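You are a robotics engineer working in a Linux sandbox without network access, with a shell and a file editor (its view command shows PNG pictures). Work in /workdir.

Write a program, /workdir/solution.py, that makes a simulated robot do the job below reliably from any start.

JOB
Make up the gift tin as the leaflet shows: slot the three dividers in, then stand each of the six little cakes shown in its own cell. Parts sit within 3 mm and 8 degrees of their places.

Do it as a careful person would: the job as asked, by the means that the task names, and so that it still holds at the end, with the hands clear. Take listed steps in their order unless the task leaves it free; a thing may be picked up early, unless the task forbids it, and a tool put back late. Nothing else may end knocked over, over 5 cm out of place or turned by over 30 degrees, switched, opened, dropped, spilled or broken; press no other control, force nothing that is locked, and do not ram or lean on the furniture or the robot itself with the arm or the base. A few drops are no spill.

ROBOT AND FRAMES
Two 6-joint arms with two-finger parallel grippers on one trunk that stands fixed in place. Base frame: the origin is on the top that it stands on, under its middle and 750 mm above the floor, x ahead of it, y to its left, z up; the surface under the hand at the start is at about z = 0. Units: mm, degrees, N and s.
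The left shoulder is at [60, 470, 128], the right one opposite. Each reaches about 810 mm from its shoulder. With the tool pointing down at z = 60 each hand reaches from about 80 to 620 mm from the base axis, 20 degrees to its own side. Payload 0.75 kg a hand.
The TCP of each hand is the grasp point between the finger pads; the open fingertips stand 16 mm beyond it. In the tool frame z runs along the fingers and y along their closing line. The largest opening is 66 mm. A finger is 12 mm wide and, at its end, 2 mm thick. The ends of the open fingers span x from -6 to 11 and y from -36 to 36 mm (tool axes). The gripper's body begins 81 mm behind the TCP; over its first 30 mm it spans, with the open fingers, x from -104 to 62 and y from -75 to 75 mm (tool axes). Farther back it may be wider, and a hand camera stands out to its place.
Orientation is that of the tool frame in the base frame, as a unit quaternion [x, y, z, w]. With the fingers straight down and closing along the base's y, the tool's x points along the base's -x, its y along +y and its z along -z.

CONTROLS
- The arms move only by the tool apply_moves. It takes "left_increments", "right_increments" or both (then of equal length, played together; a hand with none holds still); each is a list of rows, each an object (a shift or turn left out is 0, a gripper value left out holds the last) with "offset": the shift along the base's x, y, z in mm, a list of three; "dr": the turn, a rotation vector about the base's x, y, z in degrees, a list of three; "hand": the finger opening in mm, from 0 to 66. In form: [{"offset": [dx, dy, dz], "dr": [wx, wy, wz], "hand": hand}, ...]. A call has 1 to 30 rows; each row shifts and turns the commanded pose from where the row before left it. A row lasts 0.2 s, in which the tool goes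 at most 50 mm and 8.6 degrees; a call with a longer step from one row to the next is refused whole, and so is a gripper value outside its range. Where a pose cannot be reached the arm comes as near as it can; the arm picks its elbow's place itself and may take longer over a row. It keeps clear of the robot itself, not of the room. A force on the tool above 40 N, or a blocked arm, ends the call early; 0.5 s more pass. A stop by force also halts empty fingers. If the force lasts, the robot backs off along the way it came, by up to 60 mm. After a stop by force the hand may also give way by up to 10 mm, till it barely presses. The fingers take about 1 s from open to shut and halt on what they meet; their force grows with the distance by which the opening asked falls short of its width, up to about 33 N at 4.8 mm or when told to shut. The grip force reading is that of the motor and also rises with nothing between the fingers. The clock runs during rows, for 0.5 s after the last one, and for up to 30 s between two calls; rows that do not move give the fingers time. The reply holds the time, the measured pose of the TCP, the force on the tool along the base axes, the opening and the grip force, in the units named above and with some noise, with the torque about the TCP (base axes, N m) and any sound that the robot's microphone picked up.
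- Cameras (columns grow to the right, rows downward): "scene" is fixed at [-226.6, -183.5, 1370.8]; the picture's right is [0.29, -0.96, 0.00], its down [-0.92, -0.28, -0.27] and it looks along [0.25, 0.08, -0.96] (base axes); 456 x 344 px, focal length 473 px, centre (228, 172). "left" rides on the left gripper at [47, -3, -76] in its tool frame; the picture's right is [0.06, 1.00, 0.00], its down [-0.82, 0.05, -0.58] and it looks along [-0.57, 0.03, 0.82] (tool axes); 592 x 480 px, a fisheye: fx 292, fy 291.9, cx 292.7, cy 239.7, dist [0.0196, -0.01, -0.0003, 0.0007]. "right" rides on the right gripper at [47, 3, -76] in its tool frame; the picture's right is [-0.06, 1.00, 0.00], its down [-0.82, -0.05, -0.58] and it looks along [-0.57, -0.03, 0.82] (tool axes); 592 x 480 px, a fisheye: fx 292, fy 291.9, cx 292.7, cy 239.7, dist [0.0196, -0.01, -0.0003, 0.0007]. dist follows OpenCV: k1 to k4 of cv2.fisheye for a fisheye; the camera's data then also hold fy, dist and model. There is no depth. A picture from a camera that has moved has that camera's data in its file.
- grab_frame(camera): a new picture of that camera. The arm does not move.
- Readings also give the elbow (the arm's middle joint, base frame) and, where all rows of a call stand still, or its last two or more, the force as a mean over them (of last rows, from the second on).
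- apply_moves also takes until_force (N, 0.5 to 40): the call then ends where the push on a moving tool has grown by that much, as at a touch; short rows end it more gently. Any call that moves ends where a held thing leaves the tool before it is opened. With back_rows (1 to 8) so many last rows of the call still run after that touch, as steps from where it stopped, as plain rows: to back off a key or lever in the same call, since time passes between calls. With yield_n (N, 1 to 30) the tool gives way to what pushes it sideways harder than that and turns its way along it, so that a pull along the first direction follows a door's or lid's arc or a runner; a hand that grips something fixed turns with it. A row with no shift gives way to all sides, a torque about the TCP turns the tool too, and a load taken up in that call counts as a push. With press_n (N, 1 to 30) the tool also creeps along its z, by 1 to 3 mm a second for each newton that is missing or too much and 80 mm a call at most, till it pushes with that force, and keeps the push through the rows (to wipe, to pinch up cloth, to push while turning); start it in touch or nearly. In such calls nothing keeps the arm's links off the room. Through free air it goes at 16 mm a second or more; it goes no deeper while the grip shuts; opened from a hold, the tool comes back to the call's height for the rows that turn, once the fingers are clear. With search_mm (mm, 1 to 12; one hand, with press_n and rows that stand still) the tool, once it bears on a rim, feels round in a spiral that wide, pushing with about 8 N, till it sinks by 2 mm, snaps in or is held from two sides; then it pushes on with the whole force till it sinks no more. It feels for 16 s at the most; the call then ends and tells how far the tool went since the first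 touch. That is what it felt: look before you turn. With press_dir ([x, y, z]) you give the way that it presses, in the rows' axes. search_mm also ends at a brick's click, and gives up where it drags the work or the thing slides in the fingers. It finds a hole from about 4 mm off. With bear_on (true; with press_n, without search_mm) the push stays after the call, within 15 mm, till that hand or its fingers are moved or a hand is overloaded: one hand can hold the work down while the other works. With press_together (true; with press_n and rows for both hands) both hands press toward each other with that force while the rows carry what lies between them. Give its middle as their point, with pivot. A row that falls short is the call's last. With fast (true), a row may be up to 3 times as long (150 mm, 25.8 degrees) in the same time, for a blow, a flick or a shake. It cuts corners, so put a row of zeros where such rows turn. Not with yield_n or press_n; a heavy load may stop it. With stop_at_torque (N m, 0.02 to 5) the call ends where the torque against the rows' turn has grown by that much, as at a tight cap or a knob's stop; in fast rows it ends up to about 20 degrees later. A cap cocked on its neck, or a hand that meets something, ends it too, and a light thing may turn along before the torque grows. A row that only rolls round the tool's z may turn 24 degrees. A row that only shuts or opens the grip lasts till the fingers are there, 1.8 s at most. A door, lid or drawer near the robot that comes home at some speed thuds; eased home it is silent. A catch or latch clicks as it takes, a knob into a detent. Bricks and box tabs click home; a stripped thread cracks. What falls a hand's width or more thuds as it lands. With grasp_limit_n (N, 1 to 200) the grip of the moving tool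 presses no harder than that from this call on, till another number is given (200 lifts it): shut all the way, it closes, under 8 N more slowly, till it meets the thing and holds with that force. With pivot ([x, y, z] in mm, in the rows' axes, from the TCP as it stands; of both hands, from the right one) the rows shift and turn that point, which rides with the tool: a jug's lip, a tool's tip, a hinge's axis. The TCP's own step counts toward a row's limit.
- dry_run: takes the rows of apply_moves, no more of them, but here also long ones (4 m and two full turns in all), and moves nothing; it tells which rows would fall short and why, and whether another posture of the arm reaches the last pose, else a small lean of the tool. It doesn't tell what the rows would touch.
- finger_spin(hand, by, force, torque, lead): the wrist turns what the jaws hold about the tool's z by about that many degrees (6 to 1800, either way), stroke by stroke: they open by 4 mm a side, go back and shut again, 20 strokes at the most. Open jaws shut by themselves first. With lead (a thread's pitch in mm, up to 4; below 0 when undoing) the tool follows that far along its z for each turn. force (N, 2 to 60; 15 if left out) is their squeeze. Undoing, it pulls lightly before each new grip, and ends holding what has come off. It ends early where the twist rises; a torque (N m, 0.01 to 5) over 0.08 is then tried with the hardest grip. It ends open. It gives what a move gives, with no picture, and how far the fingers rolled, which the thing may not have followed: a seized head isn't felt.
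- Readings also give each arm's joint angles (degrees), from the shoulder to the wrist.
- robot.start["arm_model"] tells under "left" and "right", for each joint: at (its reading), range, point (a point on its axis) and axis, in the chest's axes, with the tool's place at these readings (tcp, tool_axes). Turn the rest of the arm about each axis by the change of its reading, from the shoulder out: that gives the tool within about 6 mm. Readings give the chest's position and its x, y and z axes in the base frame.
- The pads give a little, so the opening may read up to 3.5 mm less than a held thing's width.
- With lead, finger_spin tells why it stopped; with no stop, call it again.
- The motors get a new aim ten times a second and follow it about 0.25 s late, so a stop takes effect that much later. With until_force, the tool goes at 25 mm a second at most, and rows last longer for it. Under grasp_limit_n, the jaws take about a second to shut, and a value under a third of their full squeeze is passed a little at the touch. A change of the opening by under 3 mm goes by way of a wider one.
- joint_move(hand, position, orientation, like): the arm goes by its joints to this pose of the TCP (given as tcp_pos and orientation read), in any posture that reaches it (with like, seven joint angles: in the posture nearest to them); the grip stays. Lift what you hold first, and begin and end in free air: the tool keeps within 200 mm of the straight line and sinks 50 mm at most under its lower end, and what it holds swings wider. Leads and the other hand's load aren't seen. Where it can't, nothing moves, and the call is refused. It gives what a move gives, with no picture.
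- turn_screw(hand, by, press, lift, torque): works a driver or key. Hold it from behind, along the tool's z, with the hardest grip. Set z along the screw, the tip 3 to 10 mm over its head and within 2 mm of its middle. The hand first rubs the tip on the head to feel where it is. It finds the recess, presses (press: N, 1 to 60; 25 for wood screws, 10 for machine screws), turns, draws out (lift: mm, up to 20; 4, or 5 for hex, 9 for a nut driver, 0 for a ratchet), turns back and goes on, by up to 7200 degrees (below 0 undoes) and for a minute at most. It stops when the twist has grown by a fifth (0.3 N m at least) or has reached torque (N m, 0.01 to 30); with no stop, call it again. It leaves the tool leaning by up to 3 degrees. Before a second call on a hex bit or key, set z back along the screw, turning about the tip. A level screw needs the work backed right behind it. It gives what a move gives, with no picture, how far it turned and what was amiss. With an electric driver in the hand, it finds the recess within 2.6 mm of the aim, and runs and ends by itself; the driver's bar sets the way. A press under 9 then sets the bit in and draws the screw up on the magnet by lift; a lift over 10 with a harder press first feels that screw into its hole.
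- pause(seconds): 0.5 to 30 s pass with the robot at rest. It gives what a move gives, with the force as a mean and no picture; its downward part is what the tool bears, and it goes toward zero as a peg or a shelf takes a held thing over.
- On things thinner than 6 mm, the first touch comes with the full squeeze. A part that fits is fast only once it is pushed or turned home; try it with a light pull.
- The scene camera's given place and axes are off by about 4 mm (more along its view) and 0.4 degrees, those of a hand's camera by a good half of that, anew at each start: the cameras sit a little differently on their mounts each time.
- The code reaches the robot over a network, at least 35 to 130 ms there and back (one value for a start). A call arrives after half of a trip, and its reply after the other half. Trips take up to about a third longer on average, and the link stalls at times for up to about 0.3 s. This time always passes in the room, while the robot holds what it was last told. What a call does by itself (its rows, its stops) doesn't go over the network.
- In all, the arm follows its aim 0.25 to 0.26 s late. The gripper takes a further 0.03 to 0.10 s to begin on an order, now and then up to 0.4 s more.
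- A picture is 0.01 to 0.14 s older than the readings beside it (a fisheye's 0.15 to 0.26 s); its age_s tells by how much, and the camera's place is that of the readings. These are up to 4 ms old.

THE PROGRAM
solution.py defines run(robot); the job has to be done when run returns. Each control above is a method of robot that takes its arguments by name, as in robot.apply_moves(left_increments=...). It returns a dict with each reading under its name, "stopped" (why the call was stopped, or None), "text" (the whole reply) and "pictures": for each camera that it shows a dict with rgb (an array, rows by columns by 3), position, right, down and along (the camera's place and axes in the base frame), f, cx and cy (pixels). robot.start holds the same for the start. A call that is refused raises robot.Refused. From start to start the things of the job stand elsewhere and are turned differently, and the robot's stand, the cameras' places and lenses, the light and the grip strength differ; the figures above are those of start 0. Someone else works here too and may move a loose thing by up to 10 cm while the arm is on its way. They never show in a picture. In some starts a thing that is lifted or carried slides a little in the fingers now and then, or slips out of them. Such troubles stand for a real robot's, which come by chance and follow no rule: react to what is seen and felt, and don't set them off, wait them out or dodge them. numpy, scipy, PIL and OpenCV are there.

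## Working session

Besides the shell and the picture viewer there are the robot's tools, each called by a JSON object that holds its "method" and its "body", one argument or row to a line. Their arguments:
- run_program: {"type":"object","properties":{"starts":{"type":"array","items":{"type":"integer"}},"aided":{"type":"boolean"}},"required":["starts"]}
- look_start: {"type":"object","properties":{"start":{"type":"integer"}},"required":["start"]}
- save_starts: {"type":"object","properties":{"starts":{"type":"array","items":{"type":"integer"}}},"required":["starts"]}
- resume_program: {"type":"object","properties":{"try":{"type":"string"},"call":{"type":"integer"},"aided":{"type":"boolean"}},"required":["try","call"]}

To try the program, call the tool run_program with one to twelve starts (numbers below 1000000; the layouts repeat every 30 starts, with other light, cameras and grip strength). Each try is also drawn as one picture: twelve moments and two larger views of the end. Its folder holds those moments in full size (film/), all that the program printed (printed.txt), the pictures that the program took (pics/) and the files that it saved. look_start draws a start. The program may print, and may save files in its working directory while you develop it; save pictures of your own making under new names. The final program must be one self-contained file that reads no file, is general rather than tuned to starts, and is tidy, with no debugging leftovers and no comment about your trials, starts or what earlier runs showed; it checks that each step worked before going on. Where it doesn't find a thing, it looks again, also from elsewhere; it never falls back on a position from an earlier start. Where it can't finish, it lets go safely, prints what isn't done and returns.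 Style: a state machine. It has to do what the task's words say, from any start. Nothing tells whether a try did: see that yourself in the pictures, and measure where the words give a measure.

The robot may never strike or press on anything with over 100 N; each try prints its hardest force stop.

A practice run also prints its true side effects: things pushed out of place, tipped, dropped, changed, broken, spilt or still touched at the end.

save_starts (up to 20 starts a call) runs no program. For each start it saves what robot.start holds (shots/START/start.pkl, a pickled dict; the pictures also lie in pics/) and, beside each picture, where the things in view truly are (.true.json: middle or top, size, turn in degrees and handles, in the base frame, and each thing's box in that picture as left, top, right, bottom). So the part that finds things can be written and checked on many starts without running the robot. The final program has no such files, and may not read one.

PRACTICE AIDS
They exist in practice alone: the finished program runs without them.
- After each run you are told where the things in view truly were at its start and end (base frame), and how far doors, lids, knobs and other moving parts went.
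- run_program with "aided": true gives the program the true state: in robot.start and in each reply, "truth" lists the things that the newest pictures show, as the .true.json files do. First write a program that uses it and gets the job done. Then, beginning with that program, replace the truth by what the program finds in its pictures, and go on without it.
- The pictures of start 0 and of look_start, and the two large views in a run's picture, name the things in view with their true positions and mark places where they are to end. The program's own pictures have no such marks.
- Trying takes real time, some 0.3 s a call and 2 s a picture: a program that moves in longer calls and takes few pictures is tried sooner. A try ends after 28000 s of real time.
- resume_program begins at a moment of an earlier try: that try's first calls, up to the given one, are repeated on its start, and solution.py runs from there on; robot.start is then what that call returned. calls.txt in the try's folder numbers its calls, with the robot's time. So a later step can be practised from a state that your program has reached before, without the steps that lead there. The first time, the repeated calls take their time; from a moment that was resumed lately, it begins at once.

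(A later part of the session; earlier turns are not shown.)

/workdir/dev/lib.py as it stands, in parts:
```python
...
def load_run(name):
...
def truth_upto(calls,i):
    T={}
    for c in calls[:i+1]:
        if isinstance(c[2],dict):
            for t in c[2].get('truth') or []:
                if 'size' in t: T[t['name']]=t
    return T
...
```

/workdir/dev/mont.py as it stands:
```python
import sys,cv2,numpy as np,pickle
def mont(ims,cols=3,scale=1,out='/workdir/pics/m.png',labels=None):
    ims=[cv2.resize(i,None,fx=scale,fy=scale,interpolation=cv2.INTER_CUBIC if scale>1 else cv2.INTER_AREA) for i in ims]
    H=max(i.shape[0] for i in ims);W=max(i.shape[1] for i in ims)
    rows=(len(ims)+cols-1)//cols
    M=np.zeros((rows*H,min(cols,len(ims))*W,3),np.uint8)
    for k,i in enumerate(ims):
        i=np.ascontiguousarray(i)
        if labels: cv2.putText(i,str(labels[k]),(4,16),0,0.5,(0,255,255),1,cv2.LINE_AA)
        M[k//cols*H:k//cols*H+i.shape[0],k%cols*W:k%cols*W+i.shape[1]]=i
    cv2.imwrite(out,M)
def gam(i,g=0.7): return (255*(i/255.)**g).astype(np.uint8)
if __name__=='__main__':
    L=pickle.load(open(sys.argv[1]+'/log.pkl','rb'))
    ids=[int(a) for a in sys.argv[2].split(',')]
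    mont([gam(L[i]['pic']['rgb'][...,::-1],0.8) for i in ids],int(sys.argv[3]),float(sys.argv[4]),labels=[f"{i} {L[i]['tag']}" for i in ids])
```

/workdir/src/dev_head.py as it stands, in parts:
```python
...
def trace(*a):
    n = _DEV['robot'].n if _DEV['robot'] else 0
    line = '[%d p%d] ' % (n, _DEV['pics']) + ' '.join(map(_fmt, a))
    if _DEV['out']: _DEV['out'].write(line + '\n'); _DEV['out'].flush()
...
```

View /workdir/pics/m.png

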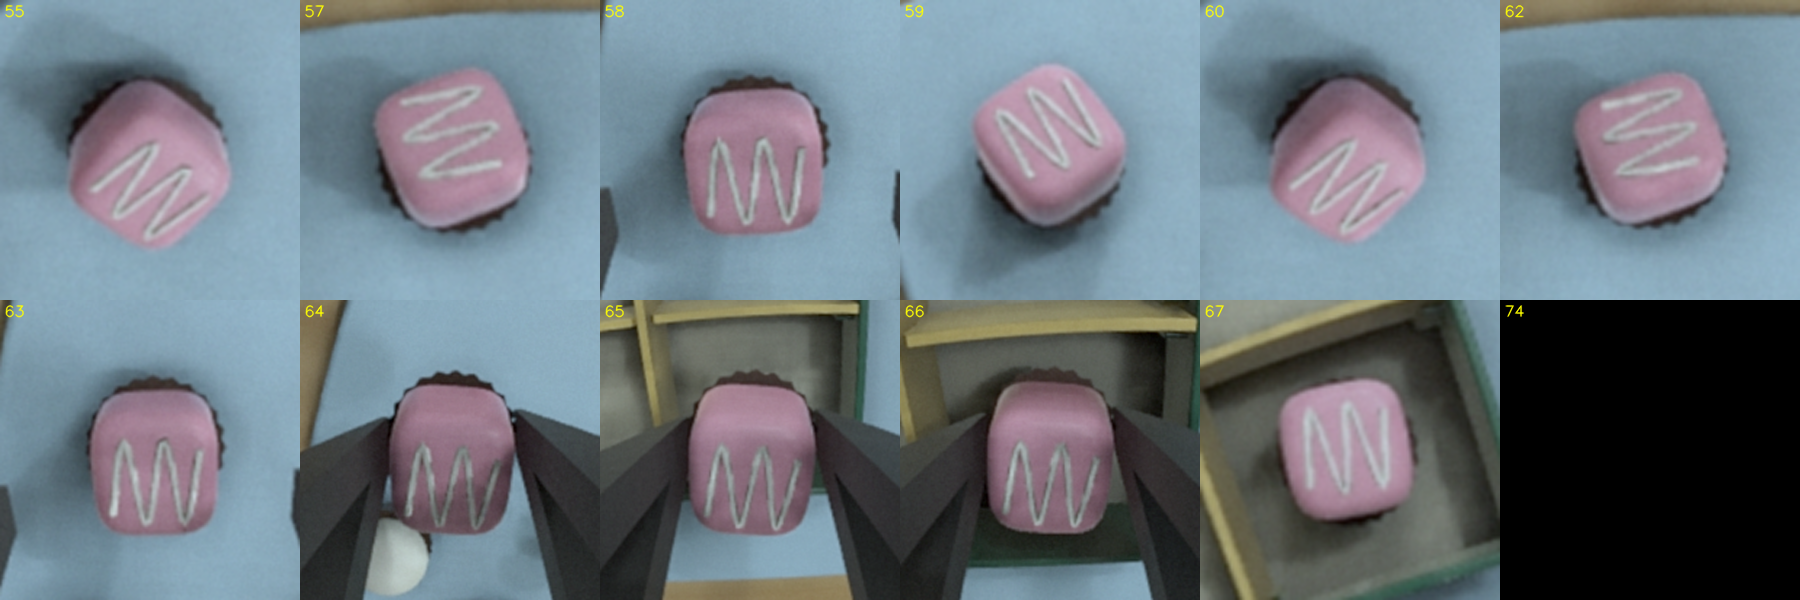

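```bash
cd /workdir && awk '/STATE FIND coco/{f=1} f' runs/014_start12/trace.txt | grep -vE "(cake|locate) (choc|pink|green|purple|rasp|apri|lemon)| aim | look |STATE (CHECK|CHOOSE|RECO|FIND)|choose|HELD" | cut -c1-150 | head -75
```

```text
[366 p97]   cake coconut ball 1 1.007/0
[366 p97]  locate coconut ball <297.3 -369.9 24.0 y0.0 t0.0> -> <296.0 -367.3 24.0 y0.0 t0.0> 1.44
[368 p98]   cake coconut ball 2 1.002/0
[368 p98]  locate coconut ball <296.0 -367.3 24.0 y0.0 t0.0> -> <296.3 -367.6 24.2 y0.0 t0.0> 1.43
[368 p98] MISFIT coconut ball 221.85 <31.2 -219.6 -3.8 y0.2 t0.0>
[368 p98] PLAN right <298.9 -366.1 35.7 y-150.0 t180.0> 52 <265.7 -144.8 39.5 y-90.2 t180.0> <265.7 -147.9 28.0 y59.8 t0.0>
[368 p98] STATE PICK coconut ball
[374 p99]  track coconut ball <297.0 -366.6 24.0 y0.0 t0.0> [0.7 1.0 -0.2 0.0 0.0 0.0] 1.40
[376 p99] GRIP 33.00 5.90 [0.5 0.5 3.0 0.3 -0.2 -0.3]
[376 p99] STATE CARRY coconut ball
[378 p99] STATE SET_DOWN coconut ball
[379 p100]    TRUE coconut ball [259 -152 72] 159 1
[379 p100]   held [-0.6 -0.3 1.8] [32] [34]
[379 p100]  track coconut ball <263.9 -147.2 72.7 y59.9 t0.1> [-0.0 -0.7 1.8 0.0 0.0 0.0] 3.76
[384 p101]    TRUE coconut ball [261 -153 32] 159 0
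[384 p101]   held [0.1 -0.0 0.2] [32] [34]
[384 p101]  track coconut ball <265.8 -147.9 33.9 y60.2 t0.1> [0.0 0.0 0.2 0.0 0.0 0.0] 3.76
[384 p101] ALIGN 0.34 [0.3 0.2 -0.1 -0.1 0.0 0.3]
[386 p101] SEATED [-0.0 -0.2 1.3]
[386 p101] STATE RELEASE coconut ball
[391 p102]    TRUE coconut ball [261 -154 29] 159 0
[391 p102]   cake coconut ball 1 0.976/0 0.948/8 0.964/69 0.945/64 0.870/67 0.950/65
[391 p102]  locate coconut ball <265.8 -148.2 28.0 y59.9 t0.0> -> <263.8 -148.7 27.9 y0.0 t0.0> 1.39
[391 p102] MISFIT coconut ball 2.16 <-2.1 -0.5 -0.1 y0.1 t0.0>
[391 p102] PLAN right <266.0 -150.9 39.4 y135.0 t180.0> 39 <265.9 -145.1 39.5 y-90.1 t180.0> <265.9 -148.2 28.0 y134.9 t0.0>
[391 p102] STATE PICK coconut ball
[395 p103]  track coconut ball <266.5 -150.2 28.1 y0.0 t0.0> [2.7 -1.6 0.1 0.0 0.0 0.0] 1.28
[397 p104]  track coconut ball <266.3 -150.0 28.1 y0.0 t0.0> [-0.2 0.2 0.0 0.0 0.0 0.0] 1.28
[401 p104] GRIP 30.70 3.50 [0.1 -0.4 -0.3 -0.0 0.0 -0.1]
[401 p104] STATE CARRY coconut ball
[403 p105]    TRUE raspberry dome [261 -96 28] -141 0
[403 p105]    TRUE coconut ball [261 -154 66] 159 0
[403 p105]   held [-0.5 0.6 1.2] [35] [36]
[403 p105]  track coconut ball <266.3 -149.0 67.3 y0.2 t0.1> [-0.5 0.6 1.2 0.0 0.0 0.0] 3.89
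[404 p105] STATE SET_DOWN coconut ball
[405 p106]    TRUE coconut ball [260 -153 67] -66 0
[405 p106]   held [-0.1 0.2 0.2] [36] [36]
[405 p106]  track coconut ball <265.7 -148.0 68.0 y134.9 t0.3> [-0.0 -0.2 0.2 0.0 0.0 0.0] 4.00
[409 p107]    TRUE coconut ball [260 -153 32] -66 0
[409 p107]   held [-0.0 -0.0 -0.1] [34] [36]
[409 p107]  track coconut ball <265.4 -148.1 33.2 y135.0 t0.1> [0.0 0.0 -0.1 0.0 0.0 0.0] 3.78
[409 p107] ALIGN 0.93 [0.2 0.4 -0.8 0.1 -0.0 0.0]
[411 p107] SEATED [0.0 0.4 1.8]
[413 p107] SEATED [-0.0 0.4 1.9]
[413 p107] STATE RELEASE coconut ball
[418 p108]    TRUE coconut ball [261 -152 29] -66 0
[418 p108]   cake coconut ball 1 0.970/0 0.943/19 0.965/72 0.938/66 0.779/96 0.953/68
[418 p108]  locate coconut ball <265.9 -148.1 28.0 y134.9 t0.0> -> <263.4 -147.0 27.9 y0.0 t0.0> 1.39
[418 p108] MISFIT coconut ball 2.93 <-2.7 1.2 -0.1 y0.1 t0.0>
[418 p108] PLAN right <265.6 -149.2 39.4 y135.0 t180.0> 39 <266.1 -145.0 39.5 y-90.1 t180.0> <266.1 -148.1 28.0 y134.9 t0.0>
[418 p108] STATE PICK coconut ball
[422 p109]  track coconut ball <266.7 -148.7 28.1 y0.0 t0.0> [3.3 -1.8 0.1 0.0 0.0 0.0] 1.31
[424 p110]  track coconut ball <266.1 -148.7 28.1 y0.0 t0.0> [-0.6 0.0 0.0 0.0 0.0 0.0] 1.29
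[426 p110] GRIP 32.80 7.70 [-0.3 -0.4 1.6 -0.0 -0.1 0.0]
[426 p110] STATE CARRY coconut ball
[428 p110] STATE SET_DOWN coconut ball
[429 p111]    TRUE long divider [290 -94 25] 90 3
[429 p111]    TRUE short divider [290 -64 25] 180 1
[429 p111]    TRUE coconut ball [260 -153 68] 69 0
[429 p111]   held [-0.8 0.9 1.4] [33] [36]
[429 p111]  track coconut ball <265.7 -147.7 69.0 y135.2 t0.1> [-0.1 -1.2 1.4 0.0 0.0 0.0] 3.67
[432 p112]    TRUE coconut ball [260 -153 33] 69 0
[432 p112]   held [0.0 -0.0 0.2] [36] [36]
[432 p112]  track coconut ball <265.7 -148.5 34.8 y134.9 t0.1> [0.0 0.0 0.2 0.0 0.0 0.0] 4.00
[432 p112] ALIGN 0.91 [-0.2 0.5 0.8 0.0 0.0 -0.0]
[434 p112] SEATED [-0.5 -0.1 1.3]
[434 p112] STATE RELEASE coconut ball
[439 p113]    TRUE coconut ball [260 -153 29] 69 0
[439 p113]   cake coconut ball 1 0.980/0 0.811/7 0.970/70 0.955/66 0.866/71 0.949/63
[439 p113]  locate coconut ball <266.0 -148.1 28.0 y134.9 t0.0> -> <263.4 -148.5 27.9 y0.0 t0.0> 1.40
[439 p113] MISFIT coconut ball 2.76 <-2.7 -0.4 -0.1 y0.1 t0.0>
[439 p113] PLAN right <265.6 -150.7 39.4 y135.0 t180.0> 39 <266.2 -145.1 39.5 y-90.1 t180.0> <266.1 -148.2 28.0 y134.9 t0.0>
[439 p113] STATE PICK coconut ball
[443 p114]  track coconut ball <266.1 -149.5 28.1 y0.0 t0.0> [2.7 -1.0 0.1 0.0 0.0 0.0] 1.29
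[446 p115]  track coconut ball <265.6 -149.6 28.1 y0.0 t0.0> [-0.5 -0.1 -0.0 0.0 0.0 0.0] 1.30
```

```bash
cd /workdir && awk '/STATE FIND rasp/{f=1} f' runs/014_start13/trace.txt | grep -E "MISFIT|SEATED|GRIP|TRUE (rasp|gift).* 2[28]\]|locate rasp|cake rasp" | cut -c1-150 | head -50
```

```text
[313 p86]   cake raspberry dome 1 1.002/0
[313 p86]  locate raspberry dome <438.8 -62.3 23.9 y0.0 t0.0> -> <438.5 -64.4 24.0 y0.0 t0.0> 1.43
[315 p87]   cake raspberry dome 2 0.974/0 0.962/13 0.839/63 0.931/27 0.881/63 0.919/34
[315 p87]  locate raspberry dome <438.5 -64.4 24.0 y0.0 t0.0> -> <437.1 -64.7 24.4 y0.0 t0.0> 1.39
[315 p87] MISFIT raspberry dome 130.17 <129.3 -14.2 -3.6 y0.1 t0.0>
[315 p87] STATE CHOOSE_GRIP raspberry dome
[321 p88] GRIP 31.40 5.50 [2.2 1.6 3.9 0.4 -0.4 0.2]
[331 p91] SEATED [0.0 -0.7 -0.7]
[336 p92]    TRUE raspberry dome [311 -47 28] -72 0
[336 p92]   cake raspberry dome 1 1.017/0
[336 p92]  locate raspberry dome <307.6 -49.9 28.0 y-75.1 t0.0> -> <305.9 -48.8 28.0 y0.0 t0.0> 1.45
[336 p92] MISFIT raspberry dome 2.06 <-1.8 0.9 -0.0 y0.0 t0.0>
[336 p92] STATE CHOOSE_GRIP raspberry dome
[345 p94] GRIP 31.40 6.00 [0.8 2.3 0.5 0.1 -0.2 0.2]
[355 p97] SEATED [-0.3 0.6 -0.3]
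[360 p98]    TRUE raspberry dome [311 -46 28] -72 0
[360 p98]   cake raspberry dome 1 1.019/0
[360 p98]  locate raspberry dome <307.5 -50.1 28.0 y0.0 t0.0> -> <305.4 -47.7 28.0 y0.0 t0.0> 1.46
[360 p98] MISFIT raspberry dome 2.99 <-2.2 2.1 -0.0 y0.0 t0.0>
[360 p98] STATE CHOOSE_GRIP raspberry dome
[369 p100] GRIP 31.40 5.90 [-0.1 -0.8 0.8 -0.0 -0.1 0.2]
[378 p103] SEATED [-0.1 -0.5 0.0]
[383 p104]    TRUE raspberry dome [311 -50 28] -56 0
[383 p104]    TRUE gift tin [341 -47 22] -89 0
[383 p104]   cake raspberry dome 1 1.014/0
[383 p104]  locate raspberry dome <307.6 -50.1 28.0 y15.1 t0.0> -> <305.5 -51.8 28.0 y0.0 t0.0> 1.45
[383 p104] MISFIT raspberry dome 2.29 <-1.9 -1.3 -0.0 y-0.1 t0.0>
[383 p104] STATE CHOOSE_GRIP raspberry dome
[390 p105] GRIP 30.70 8.80 [-0.2 -0.2 -0.7 -0.0 -0.1 -0.1]
[399 p108] SEATED [-0.7 0.4 -0.4]
[404 p109]    TRUE raspberry dome [310 -47 28] -146 0
[404 p109]   cake raspberry dome 1 1.019/0
[404 p109]  locate raspberry dome <307.2 -50.4 28.0 y-89.9 t0.0> -> <305.0 -48.0 28.0 y0.0 t0.0> 1.46
[404 p109] MISFIT raspberry dome 3.06 <-2.3 2.0 -0.0 y-0.1 t0.0>
[404 p109] STATE CHOOSE_GRIP raspberry dome
[410 p110] GRIP 31.40 3.50 [-0.2 -1.3 -0.4 -0.3 0.0 0.1]
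[419 p113] SEATED [-0.0 0.5 -0.3]
[424 p114]    TRUE raspberry dome [310 -49 28] -130 0
[424 p114]   cake raspberry dome 1 1.017/0
[424 p114]  locate raspberry dome <307.2 -50.2 28.0 y15.2 t0.0> -> <304.9 -50.9 28.0 y0.0 t0.0> 1.45
[424 p114] MISFIT raspberry dome 2.47 <-2.4 -0.6 -0.0 y-0.1 t0.0>
[424 p114] STATE CHOOSE_GRIP raspberry dome
[430 p115] GRIP 31.10 5.90 [0.7 -0.2 1.5 0.1 0.1 -0.3]
[442 p118] SEATED [-0.4 1.2 -1.0]
[444 p118] SEATED [-1.0 0.4 -0.8]
[446 p118] SEATED [-0.3 0.1 -0.0]
[451 p119]    TRUE raspberry dome [310 -47 28] -130 0
[451 p119]   cake raspberry dome 1 1.018/0
[451 p119]  locate raspberry dome <307.1 -50.4 28.0 y0.1 t0.0> -> <305.1 -48.2 28.0 y0.0 t0.0> 1.45
[451 p119] MISFIT raspberry dome 2.85 <-2.1 1.9 -0.0 y-0.1 t0.0>
```

```bash
cd /workdir && grep -E "^\[(4[6-9][0-9]|50[0-9]) " runs/014_start12/trace.txt | grep -vE "(cake|locate) (choc|pink|green|purple|rasp|apri|lemon)| aim | look |STATE (CHECK|CHOOSE|RECO|FIND)|choose|HELD|  held" | cut -c1-150 | head -45; cat > /tmp/a.py <<'E'
exec(open('/workdir/dev/lib.py').read())
import re
for s in (13,):
    r='014_start%d'%s;calls,V=load_run(r)
    for l in open('/workdir/runs/'+r+'/trace.txt'):
        m=re.match(r'\[(\d+) p\d+\] STATE RELEASE (\w+)',l)
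        if m and m[2] not in('long','short'):
            i=int(m[1]);print(s,m[2],[[(*map(int,t['centre']),t['tilt']) for t in calls[j][2].get('truth') or [] if t['name'].startswith(m[2])] for j in range(i-1,i+3)],truth_upto(calls,i+5)['gift tin']['centre'][:2])
E
python /tmp/a.py; grep -E "^\[(34[5-9]|35[0-9]|360) " runs/014_start13/trace.txt | grep -E "look|held|track|TRUE|ALIGN"; grep PLAN runs/014_start13/trace.txt | tail -9 | cut -c1-130
```

```text
[464 p118]    TRUE long divider [290 -94 25] 90 1
[464 p118]    TRUE short divider [291 -64 25] 180 1
[464 p118]    TRUE chocolate truffle [320 -93 29] -131 0
[464 p118]    TRUE coconut ball [261 -153 29] -146 0
[464 p118]   cake coconut ball 1 0.971/0 0.919/12 0.967/71 0.949/67 0.842/83 0.946/65
[464 p118]  locate coconut ball <266.0 -148.2 28.0 y134.9 t0.0> -> <264.4 -148.0 27.9 y0.0 t0.0> 1.39
[464 p118] MISFIT coconut ball 2.26 <-2.2 0.3 -0.1 y0.0 t0.0>
[464 p118] PLAN right <266.6 -150.2 39.4 y135.0 t180.0> 39 <266.6 -145.2 39.5 y-90.0 t180.0> <266.6 -148.3 28.0 y135.0 t0.0>
[464 p118] STATE PICK coconut ball
[469 p119]  track coconut ball <267.3 -149.0 28.1 y0.0 t0.0> [3.0 -1.1 0.2 0.0 0.0 0.0] 1.30
[471 p120]  track coconut ball <266.9 -149.0 28.1 y0.0 t0.0> [-0.5 0.1 -0.0 0.0 0.0 0.0] 1.29
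[473 p120] GRIP 32.50 8.10 [1.3 0.9 1.4 0.2 -0.1 0.1]
[473 p120] STATE CARRY coconut ball
[475 p120] STATE SET_DOWN coconut ball
[476 p121]    TRUE coconut ball [261 -151 70] -11 0
[476 p121]  track coconut ball <266.1 -146.5 71.3 y134.9 t0.1> [-0.0 -1.1 1.8 0.0 0.0 0.0] 3.67
[481 p122]    TRUE coconut ball [261 -153 33] -11 0
[481 p122]  track coconut ball <266.0 -148.0 34.5 y135.1 t0.1> [0.0 -0.1 0.2 0.0 0.0 0.0] 4.00
[481 p122] ALIGN 0.71 [0.4 0.3 0.5 0.0 0.1 0.1]
[485 p122] SEATED [-0.1 1.0 1.1]
[488 p122] SEATED [0.7 0.4 1.1]
[488 p122] STATE RELEASE coconut ball
[493 p123]    TRUE long divider [291 -94 25] 90 3
[493 p123]    TRUE coconut ball [262 -152 29] -12 0
[493 p123]   cake coconut ball 1 0.952/0 0.927/15 0.952/76 0.930/69 0.832/88 0.933/69
[493 p123]  locate coconut ball <266.5 -148.0 28.0 y135.0 t0.0> -> <262.5 -147.4 30.0 y0.3 t75.5> 1.36
[493 p123] MISFIT coconut ball 28.33 <-4.1 0.8 2.0 y0.4 t75.5>
[493 p123] PLAN right <262.5 -147.3 41.9 y-44.5 t165.0> 39 <295.7 -309.8 37.9 y-180.0 t165.0> <295.7 -309.8 26.0 y-135.2 t75.5>
[493 p123] STATE PICK coconut ball
[498 p124]  track coconut ball <258.4 -144.3 29.9 y0.3 t75.5> [-4.1 3.0 -0.1 0.0 0.0 0.0] 1.00
[500 p125]  track coconut ball <258.9 -145.1 29.8 y0.3 t75.5> [0.5 -0.8 -0.0 0.0 0.0 0.0] 1.02
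[502 p125] GRIP 29.90 30.90 [-0.8 0.1 -0.3 -0.1 0.1 0.1]
[502 p125] STATE CARRY coconut ball
[503 p125] TEXT stopped in row 1 (right hand): the held thing left the tool; the commanded pose is now the measured one
[503 p125] TROUBLE the right arm stopped: stopped in row 1 (right hand): the held thing left the tool; the commanded pose is now the measured one
[503 p125] STATE CARRY coconut ball
[505 p126]    TRUE long divider [289 -95 25] 90 0
[505 p126]    TRUE short divider [289 -125 25] 180 3
[505 p126]    TRUE short divider [289 -66 25] 180 0
[505 p126]    TRUE pink fondant cake [318 -37 28] 82 0
[505 p126]    TRUE chocolate truffle [318 -95 29] -131 0
[505 p126]    TRUE green macaron [317 -154 27] 12 0
[505 p126]    TRUE lemon fondant cake [260 -37 28] 89 0
[505 p126]    TRUE raspberry dome [260 -97 28] -141 0
[505 p126]    TRUE coconut ball [258 -155 65] -13 0
13 pink [[(368, 12, 33, 0)], [(369, 12, 28, 0)], [(369, 12, 28, 0)], [(369, 12, 28, 0)]] [341.0, -47.0]
13 pink [[(370, 12, 34, 0)], [(369, 12, 29, 0)], [(369, 12, 28, 0)], [(369, 12, 28, 0)]] [341.0, -47.0]
13 chocolate [[(371, -47, 31, 0)], [(371, -47, 29, 0)], [(371, -47, 29, 0)], [(371, -47, 29, 0)]] [341.0, -47.0]
13 green [[(370, -105, 30, 0)], [(370, -105, 27, 0)], [(370, -105, 27, 0)], [(370, -105, 27, 0)]] [341.0, -47.0]
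13 lemon [[(311, 11, 34, 1)], [(311, 11, 29, 1)], [(311, 11, 28, 0)], [(311, 11, 28, 0)]] [341.0, -47.0]
13 raspberry [[(311, -46, 33, 1)], [(311, -47, 28, 1)], [(311, -47, 28, 0)], [(311, -47, 28, 0)]] [341.0, -47.0]
13 raspberry [[(310, -46, 32, 0)], [(311, -46, 28, 0)], [(311, -46, 28, 0)], [(311, -46, 28, 0)]] [341.0, -47.0]
13 raspberry [[(310, -49, 32, 0)], [(311, -49, 28, 0)], [(311, -49, 28, 0)], [(311, -50, 28, 0)]] [341.0, -47.0]
13 raspberry [[(311, -47, 33, 0)], [(310, -47, 28, 0)], [(310, -47, 28, 0)], [(310, -47, 28, 0)]] [341.0, -47.0]
13 raspberry [[(311, -49, 33, 0)], [(310, -49, 28, 0)], [(310, -49, 28, 0)], [(310, -49, 28, 0)]] [341.0, -47.0]
13 raspberry [[(310, -46, 33, 0)], [(310, -47, 29, 0)], [(310, -47, 28, 0)], [(310, -47, 28, 0)]] [341.0, -47.0]
13 raspberry [[(310, -50, 32, 0)], [(310, -49, 28, 0)], [(312, -50, 28, 0)], [(312, -50, 28, 0)]] [342.0, -48.0]
13 raspberry [[(312, -47, 33, 1)], [(312, -47, 28, 1)], [(312, -47, 28, 0)], [(312, -47, 28, 0)]] [342.0, -48.0]
13 raspberry [[(312, -48, 31, 0)], [(311, -48, 28, 0)], [(311, -48, 28, 0)], [(311, -48, 28, 0)]] [342.0, -48.0]
13 raspberry [[(312, -47, 33, 0)], [(312, -47, 28, 0)], [(312, -47, 28, 0)], [(312, -47, 28, 0)]] [342.0, -48.0]
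[347 p95]    TRUE raspberry dome [309 -49 65] -72 0
[347 p95] look r [0.0 -0.1 0.0 0.1 0.1 -0.1 -0.0 -0.0 0.0] [49 112] [50 161]
[347 p95]   held [0.5 -0.7 0.3] [40] [40]
[347 p95]  track raspberry dome <305.9 -52.2 65.2 y-0.2 t0.2> [0.5 -0.7 0.3 0.0 0.0 0.0] 4.00
[349 p96]    TRUE raspberry dome [311 -47 68] -72 0
[349 p96] look r [-0.0 -0.1 0.0 -0.0 0.1 0.1 0.0 -0.0 -0.0] [51 113] [51 165]
[349 p96]   held [-0.0 -0.1 -0.1] [39] [40]
[349 p96]  track raspberry dome <307.3 -49.9 67.6 y0.1 t0.1> [-0.0 -0.1 -0.1 0.0 0.0 0.0] 3.90
[352 p97]    TRUE raspberry dome [311 -46 34] -72 0
[352 p97] look r [-0.0 -0.0 0.0 -0.1 0.1 0.0 -0.0 -0.0 -0.0] [34 83] [38 122]
[352 p97]   held [0.0 -0.0 -0.1] [31] [40]
[352 p97]  track raspberry dome <307.6 -49.8 34.1 y-0.2 t0.1> [0.0 -0.0 -0.1 0.0 0.0 0.0] 3.10
[352 p97] ALIGN 0.25 [0.1 0.2 0.1 0.1 0.1 -0.2]
[360 p98]    TRUE raspberry dome [311 -46 28] -72 0
[360 p98] look r [0.1 0.3 -0.0 0.2 0.1 0.0 0.0 -0.0 -0.0] [76 194] [82 221]
[336 p92] PLAN right <308.0 -51.0 39.5 y135.0 t180.0> 39 <309.9 -51.9 39.5 y135.0 t180.0> <307.7 -49.7 28.0 y-0.0 t0.0>
[360 p98] PLAN right <305.5 -47.7 39.9 y-135.0 t165.0> 39 <307.6 -49.8 39.9 y-120.0 t165.0> <307.6 -49.8 28.0 y15.0 t0.0>
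[383 p104] PLAN right <307.7 -49.6 39.5 y-135.0 t180.0> 39 <309.6 -52.7 39.5 y135.1 t180.0> <307.4 -50.5 28.0 y-89.9 t0.0>
[404 p109] PLAN right <305.0 -48.0 39.9 y-135.0 t165.0> 39 <307.3 -50.0 39.9 y-119.9 t165.0> <307.3 -50.0 28.0 y15.1 t0.0>
[424 p114] PLAN right <307.1 -53.1 39.5 y135.0 t180.0> 39 <309.5 -52.5 39.5 y135.1 t180.0> <307.3 -50.3 28.0 y0.1 t0.0>
[451 p119] PLAN right <305.1 -48.2 39.9 y-45.0 t165.0> 39 <307.2 -50.1 39.9 y-119.9 t165.0> <307.2 -50.1 28.0 y-74.9 t0.0>
[479 p125] PLAN right <308.8 -49.5 39.5 y-135.0 t180.0> 39 <310.7 -52.8 39.5 y135.1 t180.0> <308.5 -50.6 28.0 y-89.9 t0.0>
[504 p131] PLAN right <309.5 -51.0 39.5 y135.0 t180.0> 39 <310.9 -52.5 39.5 y135.2 t180.0> <308.7 -50.3 28.0 y0.2 t0.0>
[529 p136] PLAN right <308.4 -51.7 39.5 y135.0 t180.0> 39 <310.8 -52.4 39.5 y135.2 t180.0> <308.6 -50.2 28.0 y0.2 t0.0>
```

```bash
cd /workdir && printf 'def run(robot):\n    pass\n' > solution.py
```

```text
(no output)
```

{"method": "resume_program", "body": {
  "try": "014_start12",
  "call": 217
}}

```text
start 12: the program ran to its end; ended at 433 s after 0 calls; force stops 0; side effects: petit pink broken; petit pink is still touched; picture: runs/015_start12/film.png
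truly, at the start (base frame, mm): long divider middle [290.0, 70.0, 21.0], turned -180.0 degrees; short divider middle [290.0, 120.0, 21.0], turned -180.0 degrees; short divider middle [290.0, 170.0, 21.0], turned -180.0 degrees; pink fondant cake middle [218.0, -372.0, 24.0], turned 108.0 degrees; chocolate truffle middle [105.0, -237.0, 17.0], turned -12.0 degrees; green macaron middle [261.0, -290.0, 23.0], turned 102.0 degrees; lemon fondant cake middle [331.0, -309.0, 24.0], turned 71.0 degrees; raspberry dome middle [166.0, -189.0, 24.0], turned -156.0 degrees; coconut ball middle [290.0, -372.0, 25.0], turned 99.0 degrees; apricot dome middle [362.0, -240.0, 24.0], turned 72.0 degrees; purple macaron middle [218.0, -240.0, 23.0], turned 90.0 degrees; gift tin middle [290.0, -95.0, 22.0], turned -90.0 degrees; door lever middle [726.0, 711.0, 271.0], turned to -0.0 degrees (shut 0.0, open 40.0); blue pastry board middle [290.0, -95.0, 9.0], turned -90.0 degrees; gift tin leaflet middle [569.0, -149.0, 133.0], turned -91.0 degrees
truly, at the end (base frame, mm): long divider middle [290.0, -93.0, 25.0], turned 90.0 degrees; short divider middle [291.0, -123.0, 25.0], turned 180.0 degrees; short divider middle [291.0, -64.0, 25.0], turned 180.0 degrees; pink fondant cake middle [218.0, -371.0, 66.0], turned 107.0 degrees; chocolate truffle middle [105.0, -237.0, 17.0], turned -12.0 degrees; green macaron middle [261.0, -290.0, 23.0], turned 102.0 degrees; lemon fondant cake middle [331.0, -309.0, 24.0], turned 71.0 degrees; raspberry dome middle [166.0, -189.0, 24.0], turned -156.0 degrees; coconut ball middle [290.0, -372.0, 25.0], turned 99.0 degrees; purple macaron middle [218.0, -240.0, 23.0], turned 90.0 degrees; apricot dome middle [362.0, -240.0, 24.0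], turned 72.0 degrees; gift tin middle [290.0, -93.0, 22.0], turned -90.0 degrees; blue pastry board middle [290.0, -95.0, 9.0], turned -90.0 degrees; gift tin leaflet middle [569.0, -149.0, 133.0], turned -91.0 degrees
truly, parts that move: door lever turns from 0 (shut) to 40 (open) degrees: -0 at the start, -0 to -0 on the way, -0 at the end
```

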